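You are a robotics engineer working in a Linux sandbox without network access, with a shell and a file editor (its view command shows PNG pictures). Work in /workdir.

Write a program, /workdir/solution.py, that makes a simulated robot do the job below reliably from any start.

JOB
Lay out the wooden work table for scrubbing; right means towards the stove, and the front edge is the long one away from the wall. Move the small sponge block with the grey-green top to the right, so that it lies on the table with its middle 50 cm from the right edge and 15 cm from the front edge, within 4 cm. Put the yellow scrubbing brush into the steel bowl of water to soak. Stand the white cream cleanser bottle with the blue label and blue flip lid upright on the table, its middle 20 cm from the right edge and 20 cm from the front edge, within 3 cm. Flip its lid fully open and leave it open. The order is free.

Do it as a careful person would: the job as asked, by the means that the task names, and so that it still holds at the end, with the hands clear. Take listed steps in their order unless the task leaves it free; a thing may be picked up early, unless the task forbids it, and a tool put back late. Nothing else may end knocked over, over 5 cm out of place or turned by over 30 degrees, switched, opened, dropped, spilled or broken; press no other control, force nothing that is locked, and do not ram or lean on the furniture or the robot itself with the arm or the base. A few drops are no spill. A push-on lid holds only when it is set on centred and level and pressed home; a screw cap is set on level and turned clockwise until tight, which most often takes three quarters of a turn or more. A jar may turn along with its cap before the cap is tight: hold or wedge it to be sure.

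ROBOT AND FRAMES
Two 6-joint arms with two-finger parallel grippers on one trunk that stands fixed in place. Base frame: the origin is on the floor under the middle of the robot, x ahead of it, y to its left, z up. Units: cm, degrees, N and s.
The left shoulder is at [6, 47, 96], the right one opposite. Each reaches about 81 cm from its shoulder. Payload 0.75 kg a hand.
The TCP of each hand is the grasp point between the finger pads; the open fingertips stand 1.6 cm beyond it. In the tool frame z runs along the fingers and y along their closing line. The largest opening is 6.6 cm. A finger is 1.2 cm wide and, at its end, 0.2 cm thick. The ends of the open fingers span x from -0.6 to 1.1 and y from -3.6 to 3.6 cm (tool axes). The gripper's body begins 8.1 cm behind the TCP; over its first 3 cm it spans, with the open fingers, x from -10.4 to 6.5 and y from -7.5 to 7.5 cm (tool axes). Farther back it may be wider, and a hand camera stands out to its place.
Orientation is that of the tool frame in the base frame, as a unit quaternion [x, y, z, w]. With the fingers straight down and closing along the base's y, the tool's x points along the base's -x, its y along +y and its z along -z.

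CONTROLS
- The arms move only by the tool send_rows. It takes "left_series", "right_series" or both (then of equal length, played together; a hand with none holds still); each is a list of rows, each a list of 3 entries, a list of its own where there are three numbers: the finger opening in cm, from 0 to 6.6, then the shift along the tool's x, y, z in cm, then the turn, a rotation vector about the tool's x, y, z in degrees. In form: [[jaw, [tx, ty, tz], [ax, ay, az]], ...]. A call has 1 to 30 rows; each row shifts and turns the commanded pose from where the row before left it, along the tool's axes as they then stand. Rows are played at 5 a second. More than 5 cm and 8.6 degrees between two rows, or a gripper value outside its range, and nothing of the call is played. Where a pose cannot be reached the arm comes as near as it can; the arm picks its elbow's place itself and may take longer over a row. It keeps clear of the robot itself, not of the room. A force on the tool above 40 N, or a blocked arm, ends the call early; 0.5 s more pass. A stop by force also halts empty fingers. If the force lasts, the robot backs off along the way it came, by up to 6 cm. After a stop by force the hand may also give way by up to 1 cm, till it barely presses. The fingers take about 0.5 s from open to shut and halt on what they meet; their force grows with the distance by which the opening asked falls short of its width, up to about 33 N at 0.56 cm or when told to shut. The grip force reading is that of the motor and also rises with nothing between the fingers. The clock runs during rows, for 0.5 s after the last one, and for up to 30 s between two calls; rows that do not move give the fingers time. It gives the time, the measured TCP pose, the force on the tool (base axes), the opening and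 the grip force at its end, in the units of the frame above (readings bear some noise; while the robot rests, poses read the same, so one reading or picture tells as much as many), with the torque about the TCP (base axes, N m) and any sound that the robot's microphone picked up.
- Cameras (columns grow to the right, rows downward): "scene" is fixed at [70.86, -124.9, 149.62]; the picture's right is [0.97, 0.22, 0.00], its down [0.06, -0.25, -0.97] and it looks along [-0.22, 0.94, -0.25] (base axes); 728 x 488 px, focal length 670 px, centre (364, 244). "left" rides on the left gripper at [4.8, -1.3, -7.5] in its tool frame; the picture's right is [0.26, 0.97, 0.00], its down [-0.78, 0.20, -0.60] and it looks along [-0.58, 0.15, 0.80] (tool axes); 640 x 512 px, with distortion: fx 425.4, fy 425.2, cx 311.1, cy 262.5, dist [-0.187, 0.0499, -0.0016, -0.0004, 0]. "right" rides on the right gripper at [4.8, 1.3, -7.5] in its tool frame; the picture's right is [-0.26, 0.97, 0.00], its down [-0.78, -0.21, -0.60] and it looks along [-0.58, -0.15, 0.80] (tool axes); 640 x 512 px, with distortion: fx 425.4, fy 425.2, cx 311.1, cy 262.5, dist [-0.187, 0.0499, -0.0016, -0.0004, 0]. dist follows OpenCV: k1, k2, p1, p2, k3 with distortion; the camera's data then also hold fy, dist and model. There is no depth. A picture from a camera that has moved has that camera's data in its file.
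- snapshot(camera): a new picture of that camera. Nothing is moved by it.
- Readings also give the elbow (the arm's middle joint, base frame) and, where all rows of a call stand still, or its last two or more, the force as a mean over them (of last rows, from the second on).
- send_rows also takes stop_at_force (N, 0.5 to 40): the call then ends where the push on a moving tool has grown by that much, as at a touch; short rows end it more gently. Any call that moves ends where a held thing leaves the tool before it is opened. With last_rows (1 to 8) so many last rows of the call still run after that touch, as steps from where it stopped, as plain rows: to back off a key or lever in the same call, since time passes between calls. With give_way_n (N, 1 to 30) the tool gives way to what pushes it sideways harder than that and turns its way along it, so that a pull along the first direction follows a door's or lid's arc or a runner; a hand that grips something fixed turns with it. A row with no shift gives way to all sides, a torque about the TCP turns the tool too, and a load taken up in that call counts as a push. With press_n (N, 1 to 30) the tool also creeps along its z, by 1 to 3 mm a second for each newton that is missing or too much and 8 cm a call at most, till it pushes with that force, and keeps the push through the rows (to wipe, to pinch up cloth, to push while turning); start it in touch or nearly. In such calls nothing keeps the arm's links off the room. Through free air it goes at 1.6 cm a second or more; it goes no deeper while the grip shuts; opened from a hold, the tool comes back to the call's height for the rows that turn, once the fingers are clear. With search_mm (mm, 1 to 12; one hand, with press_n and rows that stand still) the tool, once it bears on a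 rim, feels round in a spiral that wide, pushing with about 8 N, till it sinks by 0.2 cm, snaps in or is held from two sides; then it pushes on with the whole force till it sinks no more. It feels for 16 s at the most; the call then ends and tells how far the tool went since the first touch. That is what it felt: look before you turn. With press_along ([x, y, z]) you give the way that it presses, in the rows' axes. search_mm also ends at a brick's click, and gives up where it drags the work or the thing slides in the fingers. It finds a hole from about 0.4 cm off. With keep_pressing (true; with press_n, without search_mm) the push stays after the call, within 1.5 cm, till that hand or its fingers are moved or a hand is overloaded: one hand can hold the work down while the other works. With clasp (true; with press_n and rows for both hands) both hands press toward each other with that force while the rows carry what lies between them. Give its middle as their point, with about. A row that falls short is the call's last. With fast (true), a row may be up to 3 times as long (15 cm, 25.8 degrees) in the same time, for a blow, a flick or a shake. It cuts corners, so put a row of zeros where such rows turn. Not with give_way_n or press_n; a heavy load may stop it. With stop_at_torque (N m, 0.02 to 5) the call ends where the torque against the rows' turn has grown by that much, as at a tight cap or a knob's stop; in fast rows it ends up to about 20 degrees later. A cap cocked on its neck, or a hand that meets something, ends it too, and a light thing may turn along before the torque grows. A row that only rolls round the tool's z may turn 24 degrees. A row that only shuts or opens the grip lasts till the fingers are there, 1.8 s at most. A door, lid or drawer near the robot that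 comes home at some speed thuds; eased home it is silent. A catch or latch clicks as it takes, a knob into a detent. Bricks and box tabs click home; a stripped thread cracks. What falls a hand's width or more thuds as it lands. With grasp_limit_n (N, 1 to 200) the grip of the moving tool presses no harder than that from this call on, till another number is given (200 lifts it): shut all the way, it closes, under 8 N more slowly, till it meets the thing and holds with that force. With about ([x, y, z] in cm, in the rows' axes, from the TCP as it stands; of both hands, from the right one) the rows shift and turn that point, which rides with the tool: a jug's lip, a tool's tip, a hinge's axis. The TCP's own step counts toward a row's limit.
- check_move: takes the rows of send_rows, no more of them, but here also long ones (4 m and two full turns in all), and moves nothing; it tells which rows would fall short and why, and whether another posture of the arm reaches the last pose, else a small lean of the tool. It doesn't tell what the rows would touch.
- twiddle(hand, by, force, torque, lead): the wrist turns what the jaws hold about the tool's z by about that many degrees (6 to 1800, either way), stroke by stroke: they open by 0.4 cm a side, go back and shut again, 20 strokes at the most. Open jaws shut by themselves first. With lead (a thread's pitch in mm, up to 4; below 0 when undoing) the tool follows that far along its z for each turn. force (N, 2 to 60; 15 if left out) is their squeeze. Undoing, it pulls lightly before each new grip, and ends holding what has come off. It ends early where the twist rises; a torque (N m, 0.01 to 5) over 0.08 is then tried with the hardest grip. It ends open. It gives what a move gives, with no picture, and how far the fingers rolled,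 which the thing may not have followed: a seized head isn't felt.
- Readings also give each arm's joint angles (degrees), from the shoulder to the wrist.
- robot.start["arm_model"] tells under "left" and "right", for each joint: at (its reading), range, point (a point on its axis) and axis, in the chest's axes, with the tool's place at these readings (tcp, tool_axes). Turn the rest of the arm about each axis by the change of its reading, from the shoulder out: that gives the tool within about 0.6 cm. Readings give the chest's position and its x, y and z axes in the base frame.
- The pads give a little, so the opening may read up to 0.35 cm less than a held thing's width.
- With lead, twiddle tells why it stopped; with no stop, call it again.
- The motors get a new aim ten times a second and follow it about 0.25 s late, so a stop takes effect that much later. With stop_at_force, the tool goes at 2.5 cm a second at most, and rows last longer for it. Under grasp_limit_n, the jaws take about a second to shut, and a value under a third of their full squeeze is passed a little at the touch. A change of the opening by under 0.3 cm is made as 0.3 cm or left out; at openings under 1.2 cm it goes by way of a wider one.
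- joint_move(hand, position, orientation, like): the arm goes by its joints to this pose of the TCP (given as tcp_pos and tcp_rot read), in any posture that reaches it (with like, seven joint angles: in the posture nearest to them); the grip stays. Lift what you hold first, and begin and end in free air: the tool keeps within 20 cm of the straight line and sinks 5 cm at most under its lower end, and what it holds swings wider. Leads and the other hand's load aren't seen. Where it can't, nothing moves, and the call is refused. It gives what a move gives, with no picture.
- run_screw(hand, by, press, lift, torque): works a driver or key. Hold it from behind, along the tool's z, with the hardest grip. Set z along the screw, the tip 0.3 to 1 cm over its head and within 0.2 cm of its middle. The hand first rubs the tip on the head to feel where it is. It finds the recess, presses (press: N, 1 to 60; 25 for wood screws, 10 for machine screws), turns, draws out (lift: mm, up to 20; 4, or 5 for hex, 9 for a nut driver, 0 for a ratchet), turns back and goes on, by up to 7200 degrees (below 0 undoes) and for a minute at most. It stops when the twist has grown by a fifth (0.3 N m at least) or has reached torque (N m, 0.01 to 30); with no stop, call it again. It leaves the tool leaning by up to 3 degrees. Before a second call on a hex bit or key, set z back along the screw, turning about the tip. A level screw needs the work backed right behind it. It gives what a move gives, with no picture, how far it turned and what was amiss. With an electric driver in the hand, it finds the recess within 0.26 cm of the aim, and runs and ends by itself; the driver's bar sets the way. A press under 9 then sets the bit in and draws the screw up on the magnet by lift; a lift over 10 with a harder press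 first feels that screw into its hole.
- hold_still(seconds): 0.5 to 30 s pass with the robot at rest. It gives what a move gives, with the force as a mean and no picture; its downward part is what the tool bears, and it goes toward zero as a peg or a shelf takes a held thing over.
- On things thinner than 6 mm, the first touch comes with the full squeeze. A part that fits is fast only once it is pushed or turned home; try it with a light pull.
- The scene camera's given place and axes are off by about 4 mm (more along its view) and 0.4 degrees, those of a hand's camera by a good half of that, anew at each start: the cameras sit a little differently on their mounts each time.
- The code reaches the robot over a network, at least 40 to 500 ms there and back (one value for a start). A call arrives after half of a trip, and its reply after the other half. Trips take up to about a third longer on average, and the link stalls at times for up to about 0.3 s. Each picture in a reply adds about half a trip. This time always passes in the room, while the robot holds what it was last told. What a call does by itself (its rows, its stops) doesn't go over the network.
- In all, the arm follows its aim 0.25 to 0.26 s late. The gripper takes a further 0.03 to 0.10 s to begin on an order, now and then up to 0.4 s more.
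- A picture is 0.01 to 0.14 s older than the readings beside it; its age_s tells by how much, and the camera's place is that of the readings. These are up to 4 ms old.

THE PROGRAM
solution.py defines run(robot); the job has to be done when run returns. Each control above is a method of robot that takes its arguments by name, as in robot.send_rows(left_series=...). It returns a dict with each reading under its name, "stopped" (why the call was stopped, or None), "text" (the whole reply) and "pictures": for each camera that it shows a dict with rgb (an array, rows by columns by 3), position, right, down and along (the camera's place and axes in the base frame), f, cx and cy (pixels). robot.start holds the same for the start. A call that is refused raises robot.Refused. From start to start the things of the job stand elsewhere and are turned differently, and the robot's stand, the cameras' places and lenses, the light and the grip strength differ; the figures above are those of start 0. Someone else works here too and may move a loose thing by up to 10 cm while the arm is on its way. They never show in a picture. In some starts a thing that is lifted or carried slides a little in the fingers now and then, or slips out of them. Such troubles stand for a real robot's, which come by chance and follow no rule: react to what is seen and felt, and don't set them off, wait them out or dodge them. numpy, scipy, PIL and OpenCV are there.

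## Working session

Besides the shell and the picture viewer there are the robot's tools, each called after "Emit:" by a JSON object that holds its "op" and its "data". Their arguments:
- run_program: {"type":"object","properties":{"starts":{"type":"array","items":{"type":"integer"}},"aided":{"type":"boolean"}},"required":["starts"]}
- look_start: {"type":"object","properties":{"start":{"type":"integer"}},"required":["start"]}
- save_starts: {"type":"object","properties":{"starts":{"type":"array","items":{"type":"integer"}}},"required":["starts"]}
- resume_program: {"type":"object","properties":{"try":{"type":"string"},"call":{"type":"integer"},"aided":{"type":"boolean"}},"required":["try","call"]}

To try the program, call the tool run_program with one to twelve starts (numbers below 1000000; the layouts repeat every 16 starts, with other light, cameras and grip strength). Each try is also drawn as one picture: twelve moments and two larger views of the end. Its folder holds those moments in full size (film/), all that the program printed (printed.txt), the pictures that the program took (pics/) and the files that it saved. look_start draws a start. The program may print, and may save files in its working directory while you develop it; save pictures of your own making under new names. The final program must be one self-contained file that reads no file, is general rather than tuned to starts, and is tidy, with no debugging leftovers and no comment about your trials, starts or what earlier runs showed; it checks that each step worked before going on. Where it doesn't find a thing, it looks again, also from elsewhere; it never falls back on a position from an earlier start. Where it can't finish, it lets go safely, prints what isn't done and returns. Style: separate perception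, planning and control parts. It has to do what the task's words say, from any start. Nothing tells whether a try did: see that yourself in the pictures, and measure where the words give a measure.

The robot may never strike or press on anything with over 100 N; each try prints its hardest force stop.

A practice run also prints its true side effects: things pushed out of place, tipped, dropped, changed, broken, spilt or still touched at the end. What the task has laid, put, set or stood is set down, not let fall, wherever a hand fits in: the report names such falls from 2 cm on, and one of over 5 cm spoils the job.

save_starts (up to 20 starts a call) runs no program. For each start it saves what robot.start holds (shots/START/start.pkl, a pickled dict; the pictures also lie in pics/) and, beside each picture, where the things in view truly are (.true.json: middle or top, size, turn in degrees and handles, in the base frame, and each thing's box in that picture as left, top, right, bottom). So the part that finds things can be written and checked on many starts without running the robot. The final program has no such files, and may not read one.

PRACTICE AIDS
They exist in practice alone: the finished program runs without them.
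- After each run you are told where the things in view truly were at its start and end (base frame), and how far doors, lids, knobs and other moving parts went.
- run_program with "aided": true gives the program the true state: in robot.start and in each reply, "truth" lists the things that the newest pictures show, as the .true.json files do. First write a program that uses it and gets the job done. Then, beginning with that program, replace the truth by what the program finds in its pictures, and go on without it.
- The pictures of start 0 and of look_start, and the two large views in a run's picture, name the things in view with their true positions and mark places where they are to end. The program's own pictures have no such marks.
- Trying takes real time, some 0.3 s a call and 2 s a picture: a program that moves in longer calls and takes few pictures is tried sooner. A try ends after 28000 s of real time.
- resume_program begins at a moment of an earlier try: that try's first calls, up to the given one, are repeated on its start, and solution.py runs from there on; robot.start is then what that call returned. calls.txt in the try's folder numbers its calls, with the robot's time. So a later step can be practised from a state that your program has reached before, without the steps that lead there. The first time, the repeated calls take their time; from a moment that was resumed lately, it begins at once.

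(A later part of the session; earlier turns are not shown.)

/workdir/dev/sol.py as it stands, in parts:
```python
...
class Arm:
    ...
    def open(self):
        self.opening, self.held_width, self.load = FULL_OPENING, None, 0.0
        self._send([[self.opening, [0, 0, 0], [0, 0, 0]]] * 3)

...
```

```bash
cd /workdir/dev; cat src/c_planning.py src/d_control.py
```

```text
# ======================================================================================
# Planning
# ======================================================================================

SHOULDERS = {"left": np.array([6.0, 47.0, 96.0]), "right": np.array([6.0, -47.0, 96.0])}
UPPER_ARM, FOREARM, HAND, ELBOW_OFFSET = 30.594, 30.0, 20.0, 11.31
# Inside the joints' true ranges, and away from the stretched elbow and the stretched wrist.
JOINT_RANGES = np.array([(-110, 110), (-90, 67), (24, 165), (-168, 168), (10, 122), (-172, 172)], float)


def joints_for(side, pose):
    """The joint angles for a tool pose, with the elbow up and the wrist bent forward."""
    wrist = pose[:3, 3] - HAND * pose[:3, 2] - SHOULDERS[side]
    heading, span = heading_of(wrist), np.linalg.norm(wrist)
    at_shoulder, at_elbow = np.degrees(np.arccos(np.clip(
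        [(UPPER_ARM ** 2 + span ** 2 - FOREARM ** 2) / (2 * UPPER_ARM * span),
         (UPPER_ARM ** 2 + FOREARM ** 2 - span ** 2) / (2 * UPPER_ARM * FOREARM)], -1, 1)))
    shoulder = np.degrees(np.arccos(wrist[2] / span)) - at_shoulder - ELBOW_OFFSET
    elbow = 180 - at_elbow + ELBOW_OFFSET
    rest = facing(heading, shoulder + elbow - 90).T @ pose[:3, :3]
    return np.array([heading, shoulder, elbow, heading_of(rest[:, 2]), tilt_of(rest), heading_of(rest[2] * [-1, 1, 1])])


def pose_for(side, joints):
    forearm = facing(joints[0], joints[1] + joints[2] - 90)
    upper_arm = facing(joints[0], joints[1] + ELBOW_OFFSET - 90)
    tool = forearm @ turn(z=joints[3]) @ turn(y=joints[4]) @ turn(z=joints[5])
    return frame(SHOULDERS[side] + UPPER_ARM * upper_arm[:, 2] + FOREARM * forearm[:, 2] + HAND * tool[:, 2], tool)


def comfort(side, pose):
    """1 where every joint has room to spare at a pose, falling to 0 and below at the limit of reach."""
    joints = joints_for(side, pose)
    spare = np.minimum(joints - JOINT_RANGES[:, 0], JOINT_RANGES[:, 1] - joints)
    off_axis = apart(pose @ frame([0, 0, -HAND]), frame(SHOULDERS[side]))
    return min(1.0, (spare / [20, 10, 45, 20, 15, 12]).min(), off_axis / 8 - 1)


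def arc(side, start, end):
    """Poses along the way on which all joints turn evenly."""
    first, last = joints_for(side, start), joints_for(side, end)
    count = int(np.abs((last - first) / [1.5, 1.5, 2, 4, 3, 4]).max()) + 2
    return [pose_for(side, joints) for joints in np.linspace(first, last, count)]


AMPLE = 4.5  # more clearance than this is no gain
BODY_POINTS = skin(GRIPPER_PARTS, 2.0)
HAND_POINTS = np.r_[BODY_POINTS, skin(finger_parts(FULL_OPENING), 1.5)]


class Room:
    """The table and the known things on it."""

    def __init__(self, clouds):
        self.tree = cKDTree(np.concatenate([np.zeros((1, 3)), *clouds]))

    def clearance(self, poses, points):
        cloud = np.concatenate([apply(pose, points) for pose in poses])
        return min(self.tree.query(cloud, distance_upper_bound=AMPLE)[0].min(),
                   cloud[:, 2].min() - TABLE_HEIGHT + 2.0, AMPLE)

    def ease(self, side, poses):
        """0 to 1: how easily the hand takes up these poses."""
        spare = min(comfort(side, pose) for pose in poses)
        return 0.0 if spare <= 0 else np.sqrt(spare) * np.clip((self.clearance(poses, HAND_POINTS) - 0.8) / 1.7, 0, 1)


def route(side, start, goal, room, points, laden=False):
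    """A way between two poses: direct if that is clear, else drawn in towards the shoulder or raised; or None.

    A load is kept low and near the straight line, so that it has no long way to fall.
    """
    def aside(pose, inward, rise):
        return shifted(pose, rise * UP - inward * turn(z=joints_for(side, pose)[0])[:, 0])

    def leg(a, b):
        return line(a, b) if laden and min(comfort(side, pose) for pose in line(a, b)) > 0 else arc(side, a, b)

    def ways():
        for rise, inward in itertools.product((0, 6, 14, 24), (0, 5, 10) if laden else (0, 8, 16)):
            stops = [start, aside(start, inward, rise), aside(goal, inward, rise), goal]
            if not (rise or inward) or min(comfort(side, pose) for pose in stops[1:3]) > 0.15:
                yield [pose for a, b in zip(stops, stops[1:]) for pose in leg(a, b)]

    def margin(path, enough):
        """By how much a path keeps a clearance. Near an end that lies in a tight spot, less is asked."""
        return min(room.clearance([pose], points) + 0.4
                   - min(enough, *(gap + 0.2 * separation(end, pose)[0] for end, gap in ends)) for pose in path[::2])

    ends = [(pose, room.clearance([pose], points)) for pose in (start, goal)]
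    best, best_margin = None, -np.inf
    for path in ways():
        path_margin = margin(path, 3.5 if laden else AMPLE)
        if path_margin > best_margin + 0.3:
            best, best_margin = path, path_margin
        if best_margin >= 0:
            break
    return best if margin(best, 1.5) > -0.3 else None


LOOKOUT = frame([7.5, 0, -12])  # from the grip to where the hand's camera has the thing well in view


def best_of(options):
    """The worthiest of some options, each (worth, grip, goal). One without worth is no option."""
    return max((option for option in options if option[0] > 0), key=lambda option: option[0], default=(0.0, None, None))


def grips_on(kind, pitches, leans):
    """Grips that close across a thing's length, as tool poses in its own frame, each with its worth."""
    grips, tree = [], cKDTree(kind.solid)
    for hold, heading, pitch, lean, roll in itertools.product(kind.holds, (0, 180), pitches, leans, (0, 180)):
        grip = hold @ frame(rotation=turn(x=lean) @ facing(heading, pitch, roll))
        body = apply(grip, BODY_POINTS)
        gap = tree.query(body)[0].min()
        if (roll == 0 or pitch < 90) and body[:, 2].min() > 3.5 and gap > 1.5:
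            flaws = abs(lean) / 80, (90 - pitch) / 250, apart(hold, kind.holds[0]) / 40, roll / 600, max(4 - gap, 0) / 6
            grips.append((1 - sum(flaws), grip))
    return grips


def placings(side, grips, goals, rise, room):
    """Each grip with the best of some goals for it to come down on from a height: (worth, grip, goal)."""
    def ease(tool):
        return room.ease(side, [tool, shifted(tool, rise * UP)])

    options = [best_of((grip_worth * goal_worth * ease(goal @ grip), grip, goal) for goal_worth, goal in goals)
               for grip_worth, grip in grips]
    return [option for option in options if option[0] > 0]


def best_pick(side, pose, options, room):
    """The best of some placings for taking a thing up from a pose, with no long roll between: (worth, grip, goal)."""
    return best_of((worth * room.ease(side, [pose @ grip, pose @ grip @ LOOKOUT]), grip, goal)
                   for worth, grip, goal in options
                   if abs(joints_for(side, pose @ grip)[5] - joints_for(side, goal @ grip)[5]) < 180)


def sidling(side, tool, room):
    """The way into a grip with little play. One finger comes down wide of the thing and nudges it, which
    leaves all the play to the other finger as the hand rights itself."""
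    def way(sign):
        tip = frame([0, sign * FULL_OPENING / 2, 1.6])
        return [tool @ frame([0, sign * aside, -above]) @ tip @ frame(rotation=turn(x=sign * lean)) @ np.linalg.inv(tip)
                for aside, above, lean in ((1.0, 3.0, 25), (1.0, 0.2, 25), (-1.2, 0.2, 25), (-2.0, 0.0, 0))]

    return max(way(1), way(-1), key=lambda poses: room.ease(side, poses))


def sponge_goals(place, heading, room):
    """Poses for the sponge at a place, or just beside it where that is crowded, each with its worth."""
    goals = []
    for angle, (x, y) in itertools.product(range(-180, 180, 15), [(0, 0), *oval(0, 1.3, 1.3, count=6)[:, :2]]):
        goal = on_table(place[0] + x, place[1] + y, heading + angle)
        spare = min(room.clearance([shifted(goal, 2.8 * UP)], SPONGE.solid) / 3.5, 1)
        goals.append((spare * (1 - abs(angle) / 900 - np.hypot(x, y) / 8), goal))
    return goals


def handover_spots(corner, kind, options, room):
    """Free places between the arms for the brush, each worth as much as the left hand's best pick from there."""
    spots = []
    for depth, y in itertools.product((9, 13, 17), (-10, -3, 4)):
        x = corner[0, 3] + depth
        for off in (0, -18, 18, 180, 162, 198):
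            spot = on_table(x, y, heading_of([x, y] - SHOULDERS["left"][:2]) + off)
            if room.clearance([shifted(spot, 3 * UP)], kind.solid) > 3.5:
                spots.append((best_pick("left", spot, options, room)[0], spot))
    return spots


def peeking(side, view, tool, above, bowl, room, points):
    """A pose near another from which a hand sees much of the bowl's rim, past all that hides its view now."""
    def worth(pose):
        in_sight = view.sample("table", apply(tool @ np.linalg.inv(pose) @ bowl, RIM[None]))[1].mean()
        feasible = comfort(side, pose) > 0.15 and room.clearance([pose], points) > 2
        return feasible * (1 + min(in_sight, 0.6) - np.dot(separation(above, pose), (0.003, 0.001)))

    outward = turn(z=joints_for(side, above)[0])[:, 0]
    return max((frame(above[:3, 3] - back * outward + rise * UP, turn(z=swing) @ above[:3, :3])
                for back, rise, swing in itertools.product((0, 6, 12, 18), (2, 7, 12), range(-60, 61, 15))), key=worth)


def overhead(side, place, room):
    """A pose from which a hand's camera looks steeply down on a place, or None."""
    options = []
    for heading, (worth, pitch, roll) in itertools.product(
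            range(-180, 180, 15), ((1.0, 55, 165), (1.0, 55, -165), (0.8, 40, 165), (0.8, 40, -165), (0.6, 90, 0))):
        pose = frame(place + 3 * UP, facing(heading, pitch, roll)) @ frame([13, 0, -22])
        options.append((worth * room.ease(side, [pose]), pose, None))
    return best_of(options)[1]


def over_bowl(bowl):
    """A pose from which the left hand's camera has the whole bowl in view."""
    heading = heading_of(bowl[:3, 3] - SHOULDERS["left"])
    return on_table(*bowl[:2, 3], heading) @ frame([-17, 0, 36], facing(0, 35, -165))


# Under the full bottle's weight the shoulder's friction is too great for drawing the arm in.
# So the elbow alone lifts the bottle, and the arm's base and its wrist carry it.

def lifted(side, tool, height):
    joints = joints_for(side, tool)
    bent = pose_for(side, joints - [0, 0, np.degrees(height / FOREARM), 0, 0, 0])
    return shifted(tool, apply(bent, [0, 0, -HAND]) - apply(tool, [0, 0, -HAND]))


def sweep(side, tool, place):
    """The level path that takes the tool as near to a place as base and wrist can, and how near that is."""
    shoulder, wrist = SHOULDERS[side], apply(tool, [0, 0, -HAND])

    def arm_to(point):
        return (point - shoulder)[:2]

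    def reach(angle):
        return arm_to(apply(swivel(wrist, angle), tool[:3, 3]))

    def miss(angle):
        return abs(np.linalg.norm(reach(angle)) - np.linalg.norm(arm_to(place)))

    angles = [0.0] + [angle for step in (1, -1) for angle in itertools.takewhile(
        lambda angle: comfort(side, swivel(wrist, angle) @ tool) > 0, step * np.arange(1, 70))]
    at_wrist = min(angles, key=miss)
    at_base = heading_of(arm_to(place)) - heading_of(reach(at_wrist))
    return [swivel(shoulder, share * at_base) @ swivel(wrist, share * at_wrist) @ tool
            for share in np.linspace(0, 1, 30)], miss(at_wrist)


def pivot_before_sweep(side, tool, place):
    """How far to turn the tool on the spot so that a sweep gets it to a place."""
    angles = [0] + [angle for step in (4, -4) for angle in itertools.takewhile(
        lambda angle: comfort(side, swivel(tool[:3, 3], angle) @ tool) > 0.3, step * np.arange(1, 12))]
    return min(angles, key=lambda angle: sweep(side, swivel(tool[:3, 3], angle) @ tool, place)[1] + abs(angle) / 15)


# The way of one finger's upper edge through the flip, as (towards the hinge, above the table): it leans on the
# collar, rises under the tab till it is clear of the spout, and wipes the lid over against its stop.
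FLIP_RISE = ((-2.8, 19.85), (-1.0, 19.85), (-0.9, 22.9))
FLIP_WIPE = ((-0.9, 22.9), (0.6, 23.7), (2.2, 23.9), (4.6, 23.5), (4.9, 22.6))


def flip_pose(bottle, heading, across, height, back=0.0):
    """The open hand's pose for that edge. The hand is rolled, so that the edge leads and the rest trails."""
    leftward = turn(z=heading)[:, 1]
    finger = -np.sign(leftward @ bottle[:3, 0])
    edge = apply(bottle, [0, 0, 20]) - finger * across * leftward + (height - 20) * UP
    return frame(edge, facing(heading, 12, 15 * finger)) @ frame([0.6, -finger * FULL_OPENING / 2, -back])


# ======================================================================================
# Control
# ======================================================================================


class Trouble(Exception):
    """A step went wrong; it may be worth another try."""


class Arm:
    """Moves one hand. The joints have friction, so the command is led ahead of where the tool is to go."""

    def __init__(self, robot, side):
        self.robot, self.side = robot, side
        self.opening = FULL_OPENING
        self.load = 0.0  # the weight that the hand bears, in N
        self.held_width = None  # None while the hand is empty
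        self.grip_height = None  # where it took hold
        self.skew = np.eye(3)  # how the hand was last seen to be turned from its reading
        self._note(robot.start)
        self.command = self.pose
        self.astray = True  # the commanded pose is known only roughly

    @property
    def tool(self):
        """The true pose of the tool, as well as it is known; `pose` is the reading."""
        return frame(self.pose[:3, 3], self.skew @ self.pose[:3, :3])

    def reading_for(self, tool):
        return frame(tool[:3, 3], self.skew.T @ tool[:3, :3])

    def _note(self, reply):
        self.pose = frame(reply[f"{self.side}_tcp_pos"], Rotation.from_quat(reply[f"{self.side}_tcp_rot"]).as_matrix())
        self.width, self.joints = reply[f"{self.side}_gripper_width"], reply[f"{self.side}_joint angles"]

    def _send(self, rows, **options):
        for first in range(0, len(rows), 30):
            reply = self.robot.send_rows(**{f"{self.side}_series": rows[first:first + 30]}, **options)
            self._note(reply)
            if reply["stopped"]:
                return False
        return True

    def _realign(self):
        """Make the robot's commanded pose and the one kept here the same again."""
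        with suppress(self.robot.Refused):
            self._note(self.robot.joint_move(
                hand=self.side, position=self.command[:3, 3].tolist(), like=list(self.joints),
                orientation=Rotation.from_matrix(self.command[:3, :3]).as_quat().tolist()))
        self.astray = False

    def _play(self, commands, pace):
        """Send commanded poses as even rows of at most `pace` cm. Tells whether the arm went along."""
        if self.astray:
            self._realign()
        poses = [self.command] + commands
        sizes = [max(*np.divide(separation(a, b), (pace, min(3 * pace, 7.5))), 1e-6) for a, b in zip(poses, commands)]
        along = np.cumsum([0] + sizes)
        rows = []
        for at in np.linspace(0, along[-1], int(along[-1]) + 2)[1:]:
            index = min(np.searchsorted(along, at), len(sizes))
            pose = between(poses[index - 1], poses[index], (at - along[index - 1]) / sizes[index - 1])
            step = np.linalg.inv(self.command) @ pose
            rows.append([self.opening, step[:3, 3].tolist(), rotation_vector(step[:3, :3]).tolist()])
            self.command = pose
        if not self._send(rows) or np.greater(separation(self.pose, self.command), (7, 15)).any():
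            self.command, self.astray = self.pose, True
        if self.held_width is not None and self.width < 0.4 * self.held_width:
            self.held_width = None
            raise Trouble("it slipped out of the fingers")
        return not self.astray

    def _leads(self, pose):
        """How far each joint trails its command when it turns forward and when it turns back."""
        shoulder = frame(SHOULDERS[self.side])
        burden = 0.044 * apart(pose @ frame([0, 0, -HAND]), shoulder) + 0.003 * self.load * apart(pose, shoulder)
        return (np.array([0.2, 0.25 - 0.15 * self.load, 0.4 - 0.05 * self.load, 0.3, 0.2, 0.25]),
                -np.array([0.2, burden, 0.55 + 0.08 * self.load, 0.3, 0.4, 0.25]))

    def _lead_along(self, path):
        joints = joints_for(self.side, self.pose)
        lead = np.clip(wrapped(joints_for(self.side, self.command) - joints), -5, 5)
        commands = []
        for pose in path:
            goal = joints_for(self.side, pose)
            change, (forward, backward) = wrapped(goal - joints), self._leads(pose)
            lead = np.where(change > 0, np.maximum(lead, np.minimum(lead + 8 * change, forward)),
                            np.minimum(lead, np.maximum(lead + 8 * change, backward)))
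            commands.append(pose_for(self.side, goal + lead))
            joints = goal
        return commands

    def follow(self, path, pace=3.0):
        """Take the reading along a path. Friction alone can set off a force stop, so a few are passed over."""
        for _ in range(4):
            if self._play(self._lead_along(path), pace):
                return
            nearest = np.argmin([np.dot(separation(self.pose, pose), (1, 0.3)) for pose in path])
            path = line(self.pose, path[nearest]) + path[nearest + 1:]
        raise Trouble("the arm is held up")

    def settle(self, target, tolerance):
        """Nudge the tool till its reading is on a pose."""
        for _ in range(4):
            if separation(self.pose, target)[0] > tolerance:
                self.follow([target], 1.5)

    def move(self, tool, pace=2.0, tolerance=0.5):
        """Go in a straight line to a true pose."""
        target = self.reading_for(tool)
        self.follow(line(self.pose, target), pace)
        self.settle(target, tolerance)

    def push_up(self, height):
        """Add to an upward push, bit by bit, till the reading is at a height. Tells whether it got there."""
        for _ in range(5):
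            if height - self.pose[2, 3] > 0.3:
                self.follow([shifted(self.pose, min(height - self.pose[2, 3], 0.8) * UP)], 0.5)
        return height - self.pose[2, 3] < 0.6

    def lower(self, floor, raised=lambda pose, rise: shifted(pose, rise * UP)):
        """Step down till something bears the load, which shows in steps that fall short, or to a least height."""
        shortfall = 0.0
        while self.pose[2, 3] > floor + 0.2 and shortfall < 0.7:
            aim = raised(self.pose, -0.5)
            self.follow([aim], 0.7)
            shortfall = max(shortfall + self.pose[2, 3] - aim[2, 3], 0.0)
        self.rest()

    def back_off(self, distance):
        self.move(self.tool @ frame([0, 0, -distance]), tolerance=1.5)

    def rest(self, load=0.0):
        """Ease the command to where no joint strains against its friction under a load, so that none creeps."""
        self.load = load
        self._play([pose_for(self.side, joints_for(self.side, self.pose) + np.mean(self._leads(self.pose), axis=0))], 1.5)

    def open(self):
        self.opening, self.held_width, self.load = FULL_OPENING, None, 0.0
        self._send([[self.opening, [0, 0, 0], [0, 0, 0]]] * 3)

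    def close(self, force, widths):
        """Grip with a force, and check that what is between the fingers has a fitting width."""
        self.opening = 0.0
        self._send([[0.0, [0, 0, 0], [0, 0, 0]]] * 4, grasp_limit_n=force)
        if not widths[0] < self.width < widths[1]:
            raise Trouble("the fingers missed it")
        self.held_width, self.grip_height = self.width, self.pose[2, 3]

    def picture(self):
        return self.robot.snapshot(camera=self.side)["pictures"][self.side]
```

```bash
cd /workdir/dev; cat src/e_job.py; cat hooks.py; cat ed.py
```

```text
# ======================================================================================
# The job
# ======================================================================================

# Goals in the frame of the table's front right corner: from the front edge, from the right edge.
SPONGE_GOAL, BOTTLE_GOAL = frame([15, 50, 0]), frame([20, 20, 0])
OVERVIEW = frame([6.2, 3.8, 43.7], facing(36, 41, 169))  # in that frame: shows the corner and the bottle's goal
GRAIN_HEADING = 87.9  # of the table top's grain, in that frame
FLIP_SPOT = np.array([44.0, -3.0, TABLE_HEIGHT])  # where both hands reach the bottle with ease
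BOTTLE_WEIGHT = 6.0
SOAKING_HEIGHT, OVER_RIM = 3.3, 10.0  # where the brush rests in the bowl, and how far above that it clears the rim
SURE, LIKELY, POSSIBLE = 0.7, 0.5, 0.25  # scores of sightings
ATTEMPTS = 5

HOME = {"left": frame([30, 47, 116], facing(0, 90)), "right": frame([30, -47, 116], facing(0, 90))}
VIEWPOINTS = {"left": [frame([44, 30, 130], facing(-25, 35, -165)), frame([36, 46, 126], facing(0, 50, -165)),
                       frame([30, 18, 130], facing(-55, 38, -165))],
              "right": [frame([38, -22, 130], facing(38, 35, 165)), frame([28, -20, 128], facing(60, 42, 165)),
                        frame([34, -45, 127], facing(47, 33, -160))]}


class Thing:
    def __init__(self, side, *kinds):
        self.side = side  # the hand that looks for it first
        self.kinds, self.kind = kinds, kinds[0]  # the ways in which it may be found, and the one in which it was
        self.pose = None  # where it was last seen or put; None while it is in a hand
        self.sure = False  # whether it can be taken to be there still
        self.done = False  # whether a look has shown it as the job wants it

    @property
    def place(self):
        return self.pose[:3, 3]

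    def seek_in(self, view):
        """Take on the best sighting in a view if it is a sure one. Gives the place where it may be, or None."""
        found = [(detect(view, kind), kind) for kind in self.kinds]
        sighting, kind = max(found, key=lambda pair: pair[0].score)
        self.sure = sighting.score > SURE
        if self.sure:
            self.kind, self.pose = kind, sighting.pose
        return sighting.pose[:3, 3] if sighting.score > POSSIBLE else None


class Job:
    def __init__(self, robot):
        self.left, self.right = Arm(robot, "left"), Arm(robot, "right")
        self.arms = {"left": self.left, "right": self.right}
        self.brush = Thing("right", brush_kind(0), brush_kind(106), brush_kind(-106))
        self.bottle = Thing("right", bottle_kind(0))
        self.bowl, self.sponge = Thing("left", BOWL), Thing("left", SPONGE)
        self.things = (self.brush, self.bottle, self.bowl, self.sponge)
        self.troubles = (Trouble, robot.Refused)
        self.grain = View(robot.start["pictures"]["scene"]).grain()
        self.heading = heading_of(self.grain) - GRAIN_HEADING
        self.tints = {}
        self.corner = None
        self.doubted_bowl = None  # where the bowl was thought to be when a look past the brush didn't bear that out
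        self.lid_open = False
        self.bottle_miss = None  # from its goal to where it stands, if that has just been measured

    # ---- looking ---------------------------------------------------------------------

    def look(self, arm, close=False):
        """A view from a hand. Close to a thing, the hand's skew is taken over from the view before."""
        view = View(arm.picture(), self.tints.get(arm.side), arm.pose, arm.width)
        if close:
            view.set_skew(arm.skew)
            view.doubt = 1.0
        else:
            view.align_with_grain(self.grain, turn(z=joints_for(arm.side, arm.pose)[0])[:, 1])
            arm.skew, self.tints[arm.side] = view.skew, view.tint
        return view

    def search(self, needed, others=()):
        """Look from one viewpoint after another for things that aren't known."""
        for own_hand, index, arm in itertools.product((True, False), range(3), self.arms.values()):
            wanted = [thing for thing in dict.fromkeys((needed, *others))
                      if not thing.sure and not thing.done and (thing.side == arm.side) == own_hand]
            if wanted and arm.held_width is None:
                self.travel(arm, VIEWPOINTS[arm.side][index])
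                view = self.look(arm)
                for thing, place in [(thing, thing.seek_in(view)) for thing in wanted]:
                    if place is not None and (len(thing.kinds) > 1 or not thing.sure):
                        self.look_closer(arm, thing, place)
        if not needed.sure:
            raise Trouble(f"the {needed.kind.name} is not in sight")

    def look_closer(self, arm, thing, place):
        """From afar a thing may be half hidden, and it can't be told which way up it lies."""
        pose = overhead(arm.side, place, self.room())
        if pose is not None:
            self.travel(arm, pose)
            thing.seek_in(self.look(arm))

    def confirm(self, arm, thing, view):
        """Measure a thing anew, near where it is thought to be."""
        sighting = find_near(view, thing.kind, thing.pose)
        if sighting.score < LIKELY or apart(sighting.pose, thing.pose) > 5:
            raise Trouble(f"the {thing.kind.name} is not where it was")
        thing.pose, arm.skew = sighting.pose, sighting.skew

    def refine(self, arm, thing):
        """From close by only part of a thing shows: a fair match bears out its pose, and a good one corrects it."""
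        sighting = fit(self.look(arm, close=True), thing.kind, thing.pose, CLOSE, 1.5)
        if sighting.score < POSSIBLE or apart(sighting.pose, thing.pose) > 2.5:
            raise Trouble(f"the {thing.kind.name} has moved")
        if sighting.score > SURE:
            thing.pose, arm.skew = sighting.pose, sighting.skew

    def table_corner(self):
        """The table's front right corner: found from afar, then measured from close by."""
        arm = self.right
        for x, y in ((38, -26), (44, -36), (36, -16)):
            if self.corner is None:
                self.travel(arm, frame([x, y, 119], facing(-95, 90)))
                rough = find_corner(self.look(arm), self.heading)
                if rough is not None:
                    self.travel(arm, rough @ frame([6, 6, 15], facing(-95, 90)))
                    fine = find_corner(self.look(arm, close=True), self.heading)
                    self.corner = fine if fine is not None and apart(fine, rough) < 4 else None
        if self.corner is None:
            raise Trouble("the table's corner is not in sight")
        return self.corner

    # ---- moving ----------------------------------------------------------------------

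    def room(self, without=None):
        return Room([apply(thing.pose, thing.kind.solid) for thing in self.things
                     if thing.pose is not None and thing is not without])

    def travel(self, arm, goal, cargo=np.zeros((0, 3))):
        """Swing a hand, with the points of what it carries, to a pose."""
        path = route(arm.side, arm.pose, goal, self.room(), np.r_[HAND_POINTS, cargo], laden=len(cargo) > 0)
        if path is None:
            raise Trouble("there is no clear way")
        arm.follow(path, 2.0 if len(cargo) else 4.0)
        arm.settle(goal, 1.2)

    def park(self, arm):
        if separation(arm.pose, HOME[arm.side])[0] > 3:
            self.travel(arm, HOME[arm.side])

    def close_in(self, arm, thing, grip, lookout, gap):
        """Bring the open fingers to a gap short of their grip, measuring the thing anew at each stage."""
        self.park(self.right if arm is self.left else self.left)
        thing.pose = on_table(*thing.place[:2], heading_of(thing.pose[:, 0]))
        self.travel(arm, thing.pose @ grip @ lookout)
        self.confirm(arm, thing, self.look(arm))
        arm.move(thing.pose @ grip @ frame([0, 0, -gap]), 2.0, 0.5)
        self.refine(arm, thing)
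        arm.move(thing.pose @ grip @ frame([0, 0, -gap]), 1.0, 0.4)

    def lift(self, arm, thing, force, widths):
        thing.pose, thing.sure = None, False
        arm.close(force, widths)
        arm.move(shifted(arm.tool, 2.8 * UP), 1.0, 0.6)

    def carry(self, arm, thing, grip, tool):
        self.travel(arm, arm.reading_for(tool), apply(np.linalg.inv(grip), thing.kind.solid))

    def set_down(self, arm, thing, grip, goal, rise=2.8):
        """Come down on a goal from above, till the thing rests, and let go."""
        self.carry(arm, thing, grip, shifted(goal @ grip, rise * UP))
        arm.move(shifted(goal @ grip, 2.0 * UP), 1.2, 0.7)
        arm.lower((goal @ grip)[2, 3] - 0.8)
        arm.open()
        thing.pose, thing.sure = goal, True
        arm.back_off(7)

    def recover(self):
        """Let go of all on the table and draw the hands back. Nothing is taken to be where it was."""
        for thing in self.things:
            thing.sure = False
        for arm in self.arms.values():
            with suppress(*self.troubles):
                if arm.held_width is not None:
                    arm.lower(arm.grip_height - 0.8)
            with suppress(*self.troubles):
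                if arm.opening < FULL_OPENING:
                    arm.open()
                if arm.pose[2, 3] < TABLE_HEIGHT + 24:
                    arm.back_off(9)

    # ---- the brush -------------------------------------------------------------------

    def brush_soaks(self):
        self.search(self.bowl, (self.sponge,))
        self.travel(self.left, over_bowl(self.bowl.pose))
        view = self.look(self.left)
        self.confirm(self.left, self.bowl, view)
        return brush_in(view, self.bowl.pose)

    def soak_brush(self):
        arm, brush, bowl = self.left, self.brush, self.bowl
        self.search(brush, self.things)
        if apart(brush.pose, bowl.pose) < 9:
            raise Trouble("the brush is at the bowl, but doesn't show inside it")
        room = self.room(brush)
        grips = grips_on(brush.kind, (90, 75, 60, 50, 42), (0, -12, 12, -24, 24))
        goals = [(worth, frame(bowl.place + (SOAKING_HEIGHT + short) * UP, turn(z=heading)))
                 for worth, short in ((1.0, 0.0), (0.3, 2.0)) for heading in range(0, 360, 12)]
        options = placings("left", grips, goals, OVER_RIM, room)
        spots = handover_spots(self.table_corner(), brush.kind, options, room)
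        if best_pick("left", brush.pose, options, room)[0] < 0.55 * best_of(spots)[0]:
            self.hand_brush_over(grips, spots, room)
        _, grip, goal = best_pick("left", brush.pose, options, room)
        if grip is None:
            raise Trouble("the left hand can't take the brush to the bowl")
        origin = self.take_brush(arm, grip)
        seen_anew = self.doubted_bowl is not None and apart(self.doubted_bowl, bowl.pose) < 2
        if not seen_anew and not self.bowl_stayed(grip, shifted(goal @ grip, OVER_RIM * UP)):
            self.doubted_bowl = bowl.pose
            self.set_down(arm, brush, grip, origin)
            raise Trouble("the bowl is not where it was")
        self.set_down(arm, brush, grip, goal, OVER_RIM)
        brush.sure = False

    def take_brush(self, arm, grip):
        self.close_in(arm, self.brush, grip, LOOKOUT, 4.5)
        origin = self.brush.pose
        arm.move(origin @ grip, 1.0, 0.5)
        self.lift(arm, self.brush, 25, (1.5, 4.6))
        return origin

    def hand_brush_over(self, grips, spots, room):
        """The right hand puts the brush where the left one can take it well."""
        _, grip, spot = best_pick("right", self.brush.pose, placings("right", grips, spots, 2.8, room), room)
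        if grip is not None:
            self.take_brush(self.right, grip)
            self.set_down(self.right, self.brush, grip, spot)

    def bowl_stayed(self, grip, above):
        """Carry the brush near to a pose above the bowl, and look past it at the rim."""
        def look_past():
            view = self.look(arm, close=True)
            view.hide([apply(arm.tool, cargo)], "yellow")
            return view

        arm, cargo = self.left, apply(np.linalg.inv(grip), self.brush.kind.solid)
        self.carry(arm, self.brush, grip, peeking(
            "left", look_past(), arm.tool, above, self.bowl.pose, self.room(), np.r_[HAND_POINTS, cargo]))
        view = look_past()
        view.doubt = 2.0
        sighting = find_near(view, BOWL, self.bowl.pose)
        return sighting.score > POSSIBLE and apart(sighting.pose, self.bowl.pose) < 3.2

    # ---- the bottle ------------------------------------------------------------------

    def bottle_stands(self):
        """Its distance from the table's edges is measured within one picture, where the arm's errors cancel."""
        self.bottle_miss = None
        self.search(self.bottle)
        if not self.lid_open or apart(self.bottle.pose, self.table_corner() @ BOTTLE_GOAL) > 7:
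            return False
        self.travel(self.right, self.corner @ OVERVIEW)
        view = self.look(self.right)
        self.confirm(self.right, self.bottle, view)
        view.set_skew(self.right.skew)
        corner = find_corner(view, self.heading)
        if corner is not None and apart(corner, self.corner) < 4:
            self.corner = corner
        self.bottle_miss = self.bottle.place - (self.corner @ BOTTLE_GOAL)[:3, 3]
        return np.linalg.norm(self.bottle_miss[:2]) < 2.1

    def stand_bottle(self):
        arm, bottle, lookout = self.right, self.bottle, frame([10, 0, -13])
        self.search(bottle, self.things)
        goal, room = (self.table_corner() @ BOTTLE_GOAL)[:3, 3], self.room(bottle)
        grips = [frame([0, 0, 12.5], facing(heading + off, 10, 180)) for heading in (90, -90) for off in (0, -5, 5, -10, 10)]
        _, grip, _ = best_of((room.ease("right", [bottle.pose @ grip, bottle.pose @ grip @ lookout]), grip, goal) for grip in grips)
        if grip is None:
            raise Trouble("the right hand can't get at the bottle")
        self.close_in(arm, bottle, grip, lookout, 6.5)
        arm.move(bottle.pose @ grip, 1.0, 0.4)
        self.grip_bottle()
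        if self.bottle_miss is not None:
            goal = arm.pose[:3, 3] - self.bottle_miss
        if not self.lid_open:
            self.carry_bottle(FLIP_SPOT, 3.0)
            self.flip_lid()
        self.carry_bottle(goal, 0.8)
        arm.open()
        arm.back_off(9)

    def grip_bottle(self):
        self.right.close(33, (4.0, 5.2))
        self.right.rest()

    def carry_bottle(self, place, tolerance):
        """Take the held bottle, just clear of the table, to a place, and stand it there."""
        arm, bottle = self.right, self.bottle
        for _ in range(2):
            if apart(arm.pose, frame(place)) < tolerance:
                return
            before = heading_of(arm.pose[:, 2])
            cargo = apply(np.linalg.inv(arm.pose) @ on_table(*arm.pose[:2, 3]), oval(1, 4, 4))
            if self.room(bottle).clearance(sweep("right", arm.pose, place)[0], np.r_[HAND_POINTS, cargo]) < 0.5:
                raise Trouble("something is in the bottle's way")
            pivot = pivot_before_sweep("right", arm.pose, place)
            if pivot:
                arm.follow([swivel(arm.pose[:3, 3], angle) @ arm.pose for angle in np.linspace(0, pivot, 12)], 1.0)
            up = lifted("right", arm.pose, arm.grip_height + 2.8 - arm.pose[2, 3])
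            arm.rest(BOTTLE_WEIGHT)
            arm.follow(line(arm.pose, up), 0.7)
            arm.settle(up, 0.6)
            risen = arm.pose[2, 3] - arm.grip_height + 0.4
            path = [lifted("right", pose, risen) for pose in sweep("right", lifted("right", arm.pose, -risen), place)[0]]
            arm.follow(path, 1.2)
            arm.settle(path[-1], 0.5)
            arm.follow([lifted("right", arm.pose, -0.8)], 0.5)
            arm.lower(arm.grip_height - 1.0, partial(lifted, "right"))
            arm.grip_height = arm.pose[2, 3]
            bottle.pose = on_table(*arm.pose[:2, 3], heading_of(bottle.pose[:, 0]) + heading_of(arm.pose[:, 2]) - before)

    def flip_lid(self):
        """With the bottle held, one finger of the left hand rises under the tab and wipes the lid over."""
        def at(across, height, back=0.0):
            return flip_pose(self.bottle.pose, heading, across, height, back)

        def stroke(points, lean=0.0):
            poses = [arm.reading_for(at(across + lean * (index > 0), height)) for index, (across, height) in enumerate(points)]
            arm.follow([pose for a, b in zip(poses, poses[1:]) for pose in line(a, b)], 0.5)
            return poses[-1][2, 3]

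        arm, upright = self.left, self.right.pose
        opposite = heading_of(self.right.tool[:3, 2]) - 180
        heading = np.clip(-85, opposite - 18, opposite + 18)
        self.travel(arm, at(*FLIP_RISE[0], 9))
        arm.skew = np.eye(3)
        for lean in (0.0, 0.3, 0.6, 0.0):
            if self.lid_is_open():
                break
            arm.move(at(*FLIP_RISE[0], 4.5), 1.5, 0.4)
            if self.lid_is_open():
                arm.back_off(5)
                break
            arm.move(at(*FLIP_RISE[0]), 1.0, 0.3)
            if arm.push_up(stroke(FLIP_RISE, lean)):
                stroke(FLIP_WIPE)
                arm.move(at(4.0, 27.5), 1.0, 1.0)
            arm.back_off(9)
            arm.move(at(*FLIP_RISE[0], 9), 2.0, 1.0)
            self.right.open()  # lets the bottle right itself
            self.right.settle(upright, 0.3)
            self.grip_bottle()
        else:
            self.lid_is_open()
        self.park(arm)
        if not self.lid_open:
            raise Trouble("the lid doesn't come open")

    def lid_is_open(self):
        """Measure the held bottle's cap and its lid from the left hand."""
        view = self.look(self.left, close=True)
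        view.doubt = 2.5
        sighting, angle = read_cap(view, self.bottle.pose)
        if sighting.score < LIKELY:
            raise Trouble("the cap is not in sight")
        pads = self.right.tool[:3, 1] * np.sign(self.right.tool[:3, 1] @ sighting.pose[:3, 0])
        cap = frame(apply(sighting.pose, [0, 0, 20]), turn(z=heading_of(pads)))
        self.bottle.kind, self.bottle.pose, self.left.skew = bottle_kind(angle), shifted(cap, -20 * UP), sighting.skew
        self.bottle.kinds = (self.bottle.kind,)
        self.lid_open = angle >= 140 and sighting.score > SURE
        return self.lid_open

    # ---- the sponge ------------------------------------------------------------------

    def sponge_lies(self):
        self.search(self.sponge)
        goal = self.table_corner() @ SPONGE_GOAL
        if apart(self.sponge.pose, goal) > 6:
            return False
        self.travel(self.left, frame(goal[:3, 3] + 2.2 * UP, facing(-45, 75)) @ LOOKOUT)
        self.confirm(self.left, self.sponge, self.look(self.left))
        return apart(self.sponge.pose, goal) < 2.6

    def move_sponge(self):
        arm, sponge = self.left, self.sponge
        self.search(sponge, self.things)
        room, place = self.room(sponge), (self.table_corner() @ SPONGE_GOAL)[:2, 3]
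        grips = grips_on(SPONGE, (90, 75, 62), (0,))
        goals = sponge_goals(place, heading_of(sponge.pose[:, 0]), room)
        _, grip, goal = best_pick("left", sponge.pose, placings("left", grips, goals, 2.8, room), room)
        if grip is None:
            raise Trouble("the left hand can't take the sponge")
        self.close_in(arm, sponge, grip, LOOKOUT, 4.0)
        for pose in sidling("left", sponge.pose @ grip, room):
            arm.move(pose, 0.8, 0.5)
        self.lift(arm, sponge, 6, (3.0, 6.2))
        self.set_down(arm, sponge, grip, goal)

    # ---- all of it -------------------------------------------------------------------

    def achieve(self, thing, is_done, act):
        """Act, and act again after any trouble, till a look shows that a step is done."""
        thing.done = False
        for attempts_left in range(ATTEMPTS, -1, -1):
            try:
                thing.done = is_done()
                if thing.done or not attempts_left:
                    return
                act()
            except self.troubles as trouble:
                print(f"{thing.kind.name}: {trouble}")
                self.recover()

    def work(self):
        """Do the steps, then go over them once more. Gives what is left undone."""
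        steps = {"the brush is not in the bowl": (self.brush, self.brush_soaks, self.soak_brush),
                 "the bottle does not stand open in its place": (self.bottle, self.bottle_stands, self.stand_bottle),
                 "the sponge is not in its place": (self.sponge, self.sponge_lies, self.move_sponge)}
        for step in 2 * list(steps.values()):
            self.achieve(*step)
        for arm in self.arms.values():
            with suppress(*self.troubles):
                self.park(arm)
        return [words for words, (thing, _, _) in steps.items() if not thing.done]


def run(robot):
    undone = Job(robot).work()
    print("Not done: " + "; ".join(undone) if undone else "The table is laid out.")




# ---------------- development hooks (not part of the final program) ----------------
import time as _time, traceback as _tb
np.set_printoptions(precision=1, suppress=True, linewidth=200)
_MAXT, _MAXN = 5, 420
_T, _N, _LOG = {}, [0], open('log.txt', 'w', buffering=1)
_NAMES = {'brush': 'scrubbing brush', 'sponge': 'white scrub sponge', 'bowl': 'steel mixing bowl', 'bottle': 'cream cleanser'}
def _p(*a): print(f'[{_N[0]}]', *a, file=_LOG)
def _truth(name):
    t = _T.get(_NAMES[name]); lid = _T.get('cream cleanser flip lid')
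    return '' if not t else f"true {t['centre']} {t.get('yaw','')} tilt {t.get('tilt','')}" + (f" lid {lid['now']}" if name == 'bottle' and lid else '')
def _rpy(T): return f"{T[:3,3]} h{heading_of(T[:,0]):.0f} t{tilt_of(T):.0f}"
class _Robot:
    def __init__(s, r):
        s.r, s.start, s.Refused = r, r.start, r.Refused; s._t(r.start)
    def _t(s, rep):
        for t in rep.get('truth', []) or []: _T[t['name']] = t
    def __getattr__(s, name):
        def call(**kw):
            if _N[0] > _MAXN: raise _Cut()
            rep = getattr(s.r, name)(**kw); _N[0] += 1; s._t(rep)
            if rep.get('stopped'): _p('STOP', rep['stopped'][:150]); print('stop', _N[0], rep['stopped'][15:75])
            for l in rep['text'].split('\n'):
                if 'sound' in l.lower() or 'heard' in l.lower(): _p('SOUND', l)
            return rep
        return call
def _overlay(view, layers, s, tag):
    im = view.rgb.copy(); old = view.skew; view.set_skew(s.skew)
    for c, parts in layers.items():
        e = view.edges(c).astype(int); im[e[:, 1], e[:, 0]] = (0, 255, 0)
    for parts in layers.values():
        b = border(view.draw([apply(s.pose, p) for p in parts])); im[b[:, 1], b[:, 0]] = (255, 0, 0)
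    view.set_skew(old); cv2.putText(im, f'{s.score:.2f}', (5, 45), 0, 0.7, (0, 255, 0), 2)
    _K[0] += 1; cv2.imwrite(f'o{_N[0]:03d}_{tag}_{_K[0]}.png', im[..., ::-1])
_depth, _K = [0], [0]
def _name(layers): return {'yellow': 'brush', 'green': 'sponge', 'grey or yellow': 'bowl', 'blue': 'bottle'}[next(iter(layers))]
def _wrap_see(fn, layers_of):
    def f(view, *a, **k):
        _depth[0] += 1
        try: out = fn(view, *a, **k)
        finally: _depth[0] -= 1
        if _depth[0] == 0:
            s = out[0] if isinstance(out, tuple) else out; layers = layers_of(out, *a); n = _name(layers)
            if s.score == 0: pass
            else:
                _p(fn.__name__, n, f'{s.score:.2f}', _rpy(s.pose), out[1] if isinstance(out, tuple) else '', 'skew', rotation_vector(s.skew), _truth(n)); _overlay(view, layers, s, n)
        return out
    return f
fit = _wrap_see(fit, lambda o, kind, *a: kind.layers)
_confirm = Job.confirm
def _cf(s, arm, thing, view):
    _depth[0] += 1; before = thing.pose
    try: _confirm(s, arm, thing, view)
    finally:
        _depth[0] -= 1; old = view.skew
        if thing.pose is not before: view.set_skew(arm.skew)
        g = Sighting(thing.pose, match(view, thing.kind, thing.pose), view.skew); view.set_skew(old); n = thing.kind.name
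        _p('confirm', n, f'{g.score:.2f}', _rpy(g.pose), 'skew', rotation_vector(g.skew), _truth(n)); _overlay(view, thing.kind.layers, g, n)
Job.confirm = _cf
detect = _wrap_see(detect, lambda o, kind, *a: kind.layers)
read_cap = _wrap_see(read_cap, lambda o, *a: {'blue': [COLLAR] + lid_parts(o[1])})
def _wrap(name, show):
    fn = globals()[name]
    def f(*a, **k):
        t = _time.process_time(); out = fn(*a, **k); _p(name, show(out, *a), f'({_time.process_time()-t:.1f}s)'); return out
    globals()[name] = f
def _g(T): return f"at {T[:3,3]} head {heading_of(T[:,2]):.0f} pitch {np.degrees(np.arcsin(-T[2,2])):.0f} x {T[:3,0]}"
_wrap('find_corner', lambda o, *a: None if o is None else _rpy(o))
_wrap('peeking', lambda o, side, view, tool, above, *a: f"{o[:3,3]-above[:3,3]} {separation(o,above)[1]:.0f}")
_bp = best_pick
_hs = handover_spots
def handover_spots(*a):
    global best_pick
    w, best_pick = best_pick, _bp
    try: return _hs(*a)
    finally: best_pick = w
_wrap('best_pick', lambda o, side, pose, *a: f"{side} {o[0]:.2f} " + ('' if o[1] is None else f"{_g(pose@o[1])} -> {_g(o[2]@o[1])}"))
_wrap('brush_in', lambda o, *a: o)
_wrap('pivot_before_sweep', lambda o, *a: o)
find_near = _wrap_see(find_near, lambda o, kind, *a: kind.layers)
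_wrap('route', lambda o, side, a, b, room, pts: None if o is None else f"{side} to {b[:3,3]} n{len(o)} gap {room.clearance(o,pts):.1f} zmax {max(p[2,3] for p in o):.0f}")
def _wrap_arm(name):
    fn = getattr(Arm, name)
    def f(s, *a, **k):
        try: return fn(s, *a, **k)
        finally:
            T = a[0] if name == 'move' else a[0][-1] if name == 'follow' else None
            if name == 'follow' and len(a[0]) == 1: return
            _p('   ', s.side, name, s.pose[:3, 3], '' if T is None else f"err {(s.pose-T)[:3,3]}", f"q {joints_for(s.side,s.pose).round()[1:5]} w {s.width}")
    setattr(Arm, name, f)
for _n in ('move', 'close', 'open', 'rest', 'push_up', '_realign', 'lower'): _wrap_arm(_n)
_init = Trouble.__init__
_TR = [0]
class _Cut(Exception): pass
def _ti(s, *a):
    _p('TROUBLE', *a); _init(s, *a); _TR[0] += 1
    if _TR[0] > _MAXT: raise _Cut()
Trouble.__init__ = _ti
def _wrap_job(name):
    fn = getattr(Job, name)
    def f(s, *a, **k):
        _p('==', name)
        out = fn(s, *a, **k)
        if out is not None: _p('==', name, out, s.bottle_miss if name == 'bottle_stands' else '')
        return out
    setattr(Job, name, f)
for _n in ('brush_soaks', 'soak_brush', 'hand_brush_over', 'bowl_stayed', 'lid_is_open', 'bottle_stands', 'stand_bottle', 'carry_bottle', 'flip_lid', 'sponge_lies', 'move_sponge', 'recover'): _wrap_job(_n)
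_run = run
def run(robot):
    t = _time.process_time()
    try: _run(_Robot(robot))
    except _Cut: print('CUT OFF at call', _N[0])
    _p('cpu', _time.process_time() - t)
def sub(f, a, b, n=1):
    s=open(f).read(); assert s.count(a)>=1, (f,a[:60]); assert n!=1 or s.count(a)==1, (f, a[:60], s.count(a)); open(f,'w').write(s.replace(a,b))
def cut(f, start, end, new):
    s=open(f).read(); assert s.count(start)==1,(start,s.count(start)); i=s.index(start); j=s.index(end,i) if end else len(s); open(f,'w').write(s[:i]+new+s[j:])
A,B,C,D,E=['/workdir/dev/src/'+x for x in ('a_geometry.py','b_perception.py','c_planning.py','d_control.py','e_job.py')]
```

```bash
cd /workdir/dev; awk 'length>120 {print FILENAME":"FNR": "length}' src/*.py; python3 -m pyflakes sol.py 2>&1 | head; python3 - <<'E'
import ast,re
s=open('sol.py').read(); t=ast.parse(s)
names=set()
for n in ast.walk(t):
    if isinstance(n,(ast.FunctionDef,ast.ClassDef)): names.add(n.name)
    if isinstance(n,ast.Name) and isinstance(n.ctx,ast.Store): names.add(n.id)
    if isinstance(n,ast.Attribute) and isinstance(n.ctx,ast.Store): names.add(n.attr)
    if isinstance(n,ast.alias): names.add(n.asname or n.name)
    if isinstance(n,ast.arg): names.add(n.arg)
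print([n for n in names if len(re.findall(r'\b'+re.escape(n)+r'\b',s))<2])
E
cd /workdir/runs; ls; for r in 016 017 018 019 021; do echo $r; grep -h -c STOP $r/*/log.txt | tr '\n' ' '; echo; done; grep -h STOP 01[5-9]/*/log.txt 02*/*/log.txt | cut -c1-170 | head -20
```

```text
src/b_perception.py:240: 125
src/d_control.py:136: 122
src/e_job.py:269: 125
src/e_job.py:270: 132
src/e_job.py:307: 121
src/e_job.py:313: 121
src/e_job.py:321: 127
python3.13: No module named pyflakes
['run']
002_start0
003_start0
004_start0
004_start1
004_start10
004_start11
004_start12
004_start14
004_start15
004_start2
004_start3
004_start5
004_start6
004_start9
005_start0
006_start0
007_start0
007_start13
008_start0
009_start0
010_start0
011_start0
012_start0
013_start0
014_start0
015_start0
015_start3
016_start0
017_start1
017_start12
017_start14
017_start3
017_start5
017_start6
018_start0
018_start1
018_start10
018_start11
018_start13
018_start15
018_start19
018_start2
018_start4
018_start7
018_start8
018_start9
019_start17
019_start21
019_start22
019_start27
019_start28
019_start30
019_start35
019_start42
020_start0
020_start1
020_start13
020_start3
020_start4
020_start9
021_start0
021_start1
021_start13
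021_start4
016

017

018

019

021
grep: 016/*/log.txt: No such file or directory
grep: 017/*/log.txt: No such file or directory
grep: 018/*/log.txt: No such file or directory
grep: 019/*/log.txt: No such file or directory
grep: 021/*/log.txt: No such file or directory
grep: 01[5-9]/*/log.txt: No such file or directory
grep: 02*/*/log.txt: No such file or directory
```

```bash
cd /workdir/runs; ls 019_start17 | head -5; grep -H "STOP" 01[5-9]*/log.txt 02*/log.txt | cut -c1-190 | head -20; echo ---; grep -H TROUBLE 021*/log.txt; grep -B8 -A3 TROUBLE 021_start0/log.txt | cut -c1-200; grep -B6 -A1 TROUBLE 021_start1/log.txt | cut -c1-200
```

```text
calls.txt
film
film.png
log.txt
o003_bowl.png
015_start0/log.txt:[158] STOP stopped in row 4 (left hand): the force on the tool passed its limit at 40 N (the readings are from after the stop); the commanded pose is now the mea
015_start0/log.txt:[173] STOP stopped in row 26 (left hand): the force on the tool passed its limit at 40 N (the readings are from after the stop); the commanded pose is now the me
015_start0/log.txt:[190] STOP stopped in row 24 (left hand): the force on the tool passed its limit at 40 N (the readings are from after the stop); the commanded pose is now the me
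015_start0/log.txt:[205] STOP stopped in row 26 (left hand): the force on the tool passed its limit at 40 N (the readings are from after the stop); the commanded pose is now the me
015_start0/log.txt:[428] STOP stopped in row 15 (right hand): the force on the tool passed its limit at 40 N (the readings are from after the stop); the commanded pose is now the m
015_start0/log.txt:[527] STOP stopped in row 6 (left hand): the force on the tool passed its limit at 40 N (the readings are from after the stop); the commanded pose is now the mea
015_start0/log.txt:[528] STOP stopped in row 1 (left hand): the force on the tool passed its limit at 40 N (the readings are from after the stop); the commanded pose is now the mea
015_start0/log.txt:[529] STOP stopped in row 2 (left hand): the force on the tool passed its limit at 40 N (the readings are from after the stop); the commanded pose is now the mea
015_start0/log.txt:[530] STOP stopped in row 5 (left hand): the force on the tool passed its limit at 40 N (the readings are from after the stop); the commanded pose is now the mea
015_start0/log.txt:[532] STOP stopped in row 5 (left hand): the force on the tool passed its limit at 40 N (the readings are from after the stop); the commanded pose is now the mea
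015_start0/log.txt:[533] STOP stopped in row 3 (left hand): the force on the tool passed its limit at 40 N (the readings are from after the stop); the commanded pose is now the mea
015_start0/log.txt:[534] STOP stopped in row 4 (left hand): the force on the tool passed its limit at 40 N (the readings are from after the stop); the commanded pose is now the mea
015_start0/log.txt:[535] STOP stopped in row 1 (left hand): the force on the tool passed its limit at 40 N (the readings are from after the stop); the commanded pose is now the mea
015_start0/log.txt:[725] STOP stopped in row 3 (left hand): the force on the tool passed its limit at 40 N (the readings are from after the stop); the commanded pose is now the mea
015_start0/log.txt:[726] STOP stopped in row 4 (left hand): the force on the tool passed its limit at 40 N (the readings are from after the stop); the commanded pose is now the mea
015_start0/log.txt:[730] STOP stopped in row 3 (left hand): the force on the tool passed its limit at 40 N (the readings are from after the stop); the commanded pose is now the mea
015_start0/log.txt:[731] STOP stopped in row 3 (left hand): the force on the tool passed its limit at 40 N (the readings are from after the stop); the commanded pose is now the mea
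015_start0/log.txt:[732] STOP stopped in row 2 (left hand): the force on the tool passed its limit at 40 N (the readings are from after the stop); the commanded pose is now the mea
015_start0/log.txt:[733] STOP stopped in row 2 (left hand): the force on the tool passed its limit at 40 N (the readings are from after the stop); the commanded pose is now the mea
015_start0/log.txt:[735] STOP stopped in row 4 (left hand): the force on the tool passed its limit at 40 N (the readings are from after the stop); the commanded pose is now the mea
---
021_start0/log.txt:[68] TROUBLE the bowl is not where it was
021_start1/log.txt:[59] TROUBLE the brush is not where it was
021_start1/log.txt:[77] TROUBLE the brush is not where it was
[59] find_near bowl 0.11 [67.8 26.6 89.5] h3 t0  skew [-1.4  3.6 -4.4] true [68.0, 26.4, 95.0] 91.0 tilt 0
[59] == bowl_stayed False 
[59] route left to [35.4  0.3 97.8] n40 gap 4.0 zmax 109 (0.0s)
[61]     left move [35.4  0.4 96.7] err [-0.1  0.1 -0.3] q [21. 85. 24. 47.] w 3.56
[66]     left rest [35.5  0.5 94.5]  q [23. 88. 27. 43.] w 3.56
[66]     left lower [35.5  0.5 94.5]  q [23. 88. 27. 43.] w 3.56
[67]     left open [35.5  0.5 94.5]  q [23. 88. 27. 43.] w 6.6
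[68]     left move [32.   2.9 99.7] err [-0.3  0.1 -0.6] q [13. 92. 26. 50.] w 6.6
[68] TROUBLE the bowl is not where it was
[68] == recover
[69]     left move [ 27.6   6.1 106.9] err [-0.4  0.3 -0.3] q [ 3. 91. 24. 62.] w 6.6
[69] == brush_soaks
[54]     right lower [33.1 -2.2 94.9]  q [ 23.  82. -10.  57.] w 3.57
[55]     right open [33.1 -2.2 94.8]  q [ 23.  82. -10.  57.] w 6.58
[56]     right move [ 31.1  -3.1 100.9] err [-0.3 -0.1 -0.7] q [18. 78. -9. 68.] w 6.58
[56] best_pick left 0.61 at [32.   0.2 94.6] head -18 pitch 68 x [-0.4  0.9 -0.2] -> at [59.1 32.6 96.9] head 10 pitch 68 x [-0.7  0.6 -0.2] (0.1s)
[56] route right to [ 30. -47. 116.] n48 gap 4.3 zmax 116 (0.0s)
[57] route left to [ 25.    8.3 103.9] n53 gap 4.5 zmax 116 (0.0s)
[59] TROUBLE the brush is not where it was
[59] confirm brush 0.08 [31.1 -3.  90. ] h-63 t0 skew [-3.   6.6  5.9] true [32.2, -2.5, 92.6] -61.0 tilt 106
--
[74] detect brush 0.81 [29.3 -2.  91.1] h-60 t0  skew [-0.2 -1.6  2.3] true [32.2, -2.5, 92.6] -61.0 tilt 106
[74] detect brush 0.72 [28.5 -0.8 91. ] h118 t0  skew [-0.5 -1.1  2.4] true [32.2, -2.5, 92.6] -61.0 tilt 106
[74] best_pick left 0.63 at [30.1  1.3 95.7] head -15 pitch 68 x [-0.4  0.9 -0.2] -> at [59.8 32.8 96.7] head -2 pitch 68 x [-0.6  0.8 -0.2] (0.0s)
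[74] best_pick left 0.63 at [30.1  1.3 95.7] head -15 pitch 68 x [-0.4  0.9 -0.2] -> at [59.8 32.8 96.7] head -2 pitch 68 x [-0.6  0.8 -0.2] (0.0s)
[74] route right to [ 30. -47. 116.] n49 gap 4.5 zmax 118 (0.0s)
[75] route left to [ 22.6   9.  103.9] n44 gap 4.5 zmax 126 (0.0s)
[77] TROUBLE the brush is not where it was
[77] confirm brush 0.13 [29.3 -2.  90. ] h-60 t0 skew [-2.8  6.8  6.3] true [32.2, -2.5, 92.6] -61.0 tilt 106
```

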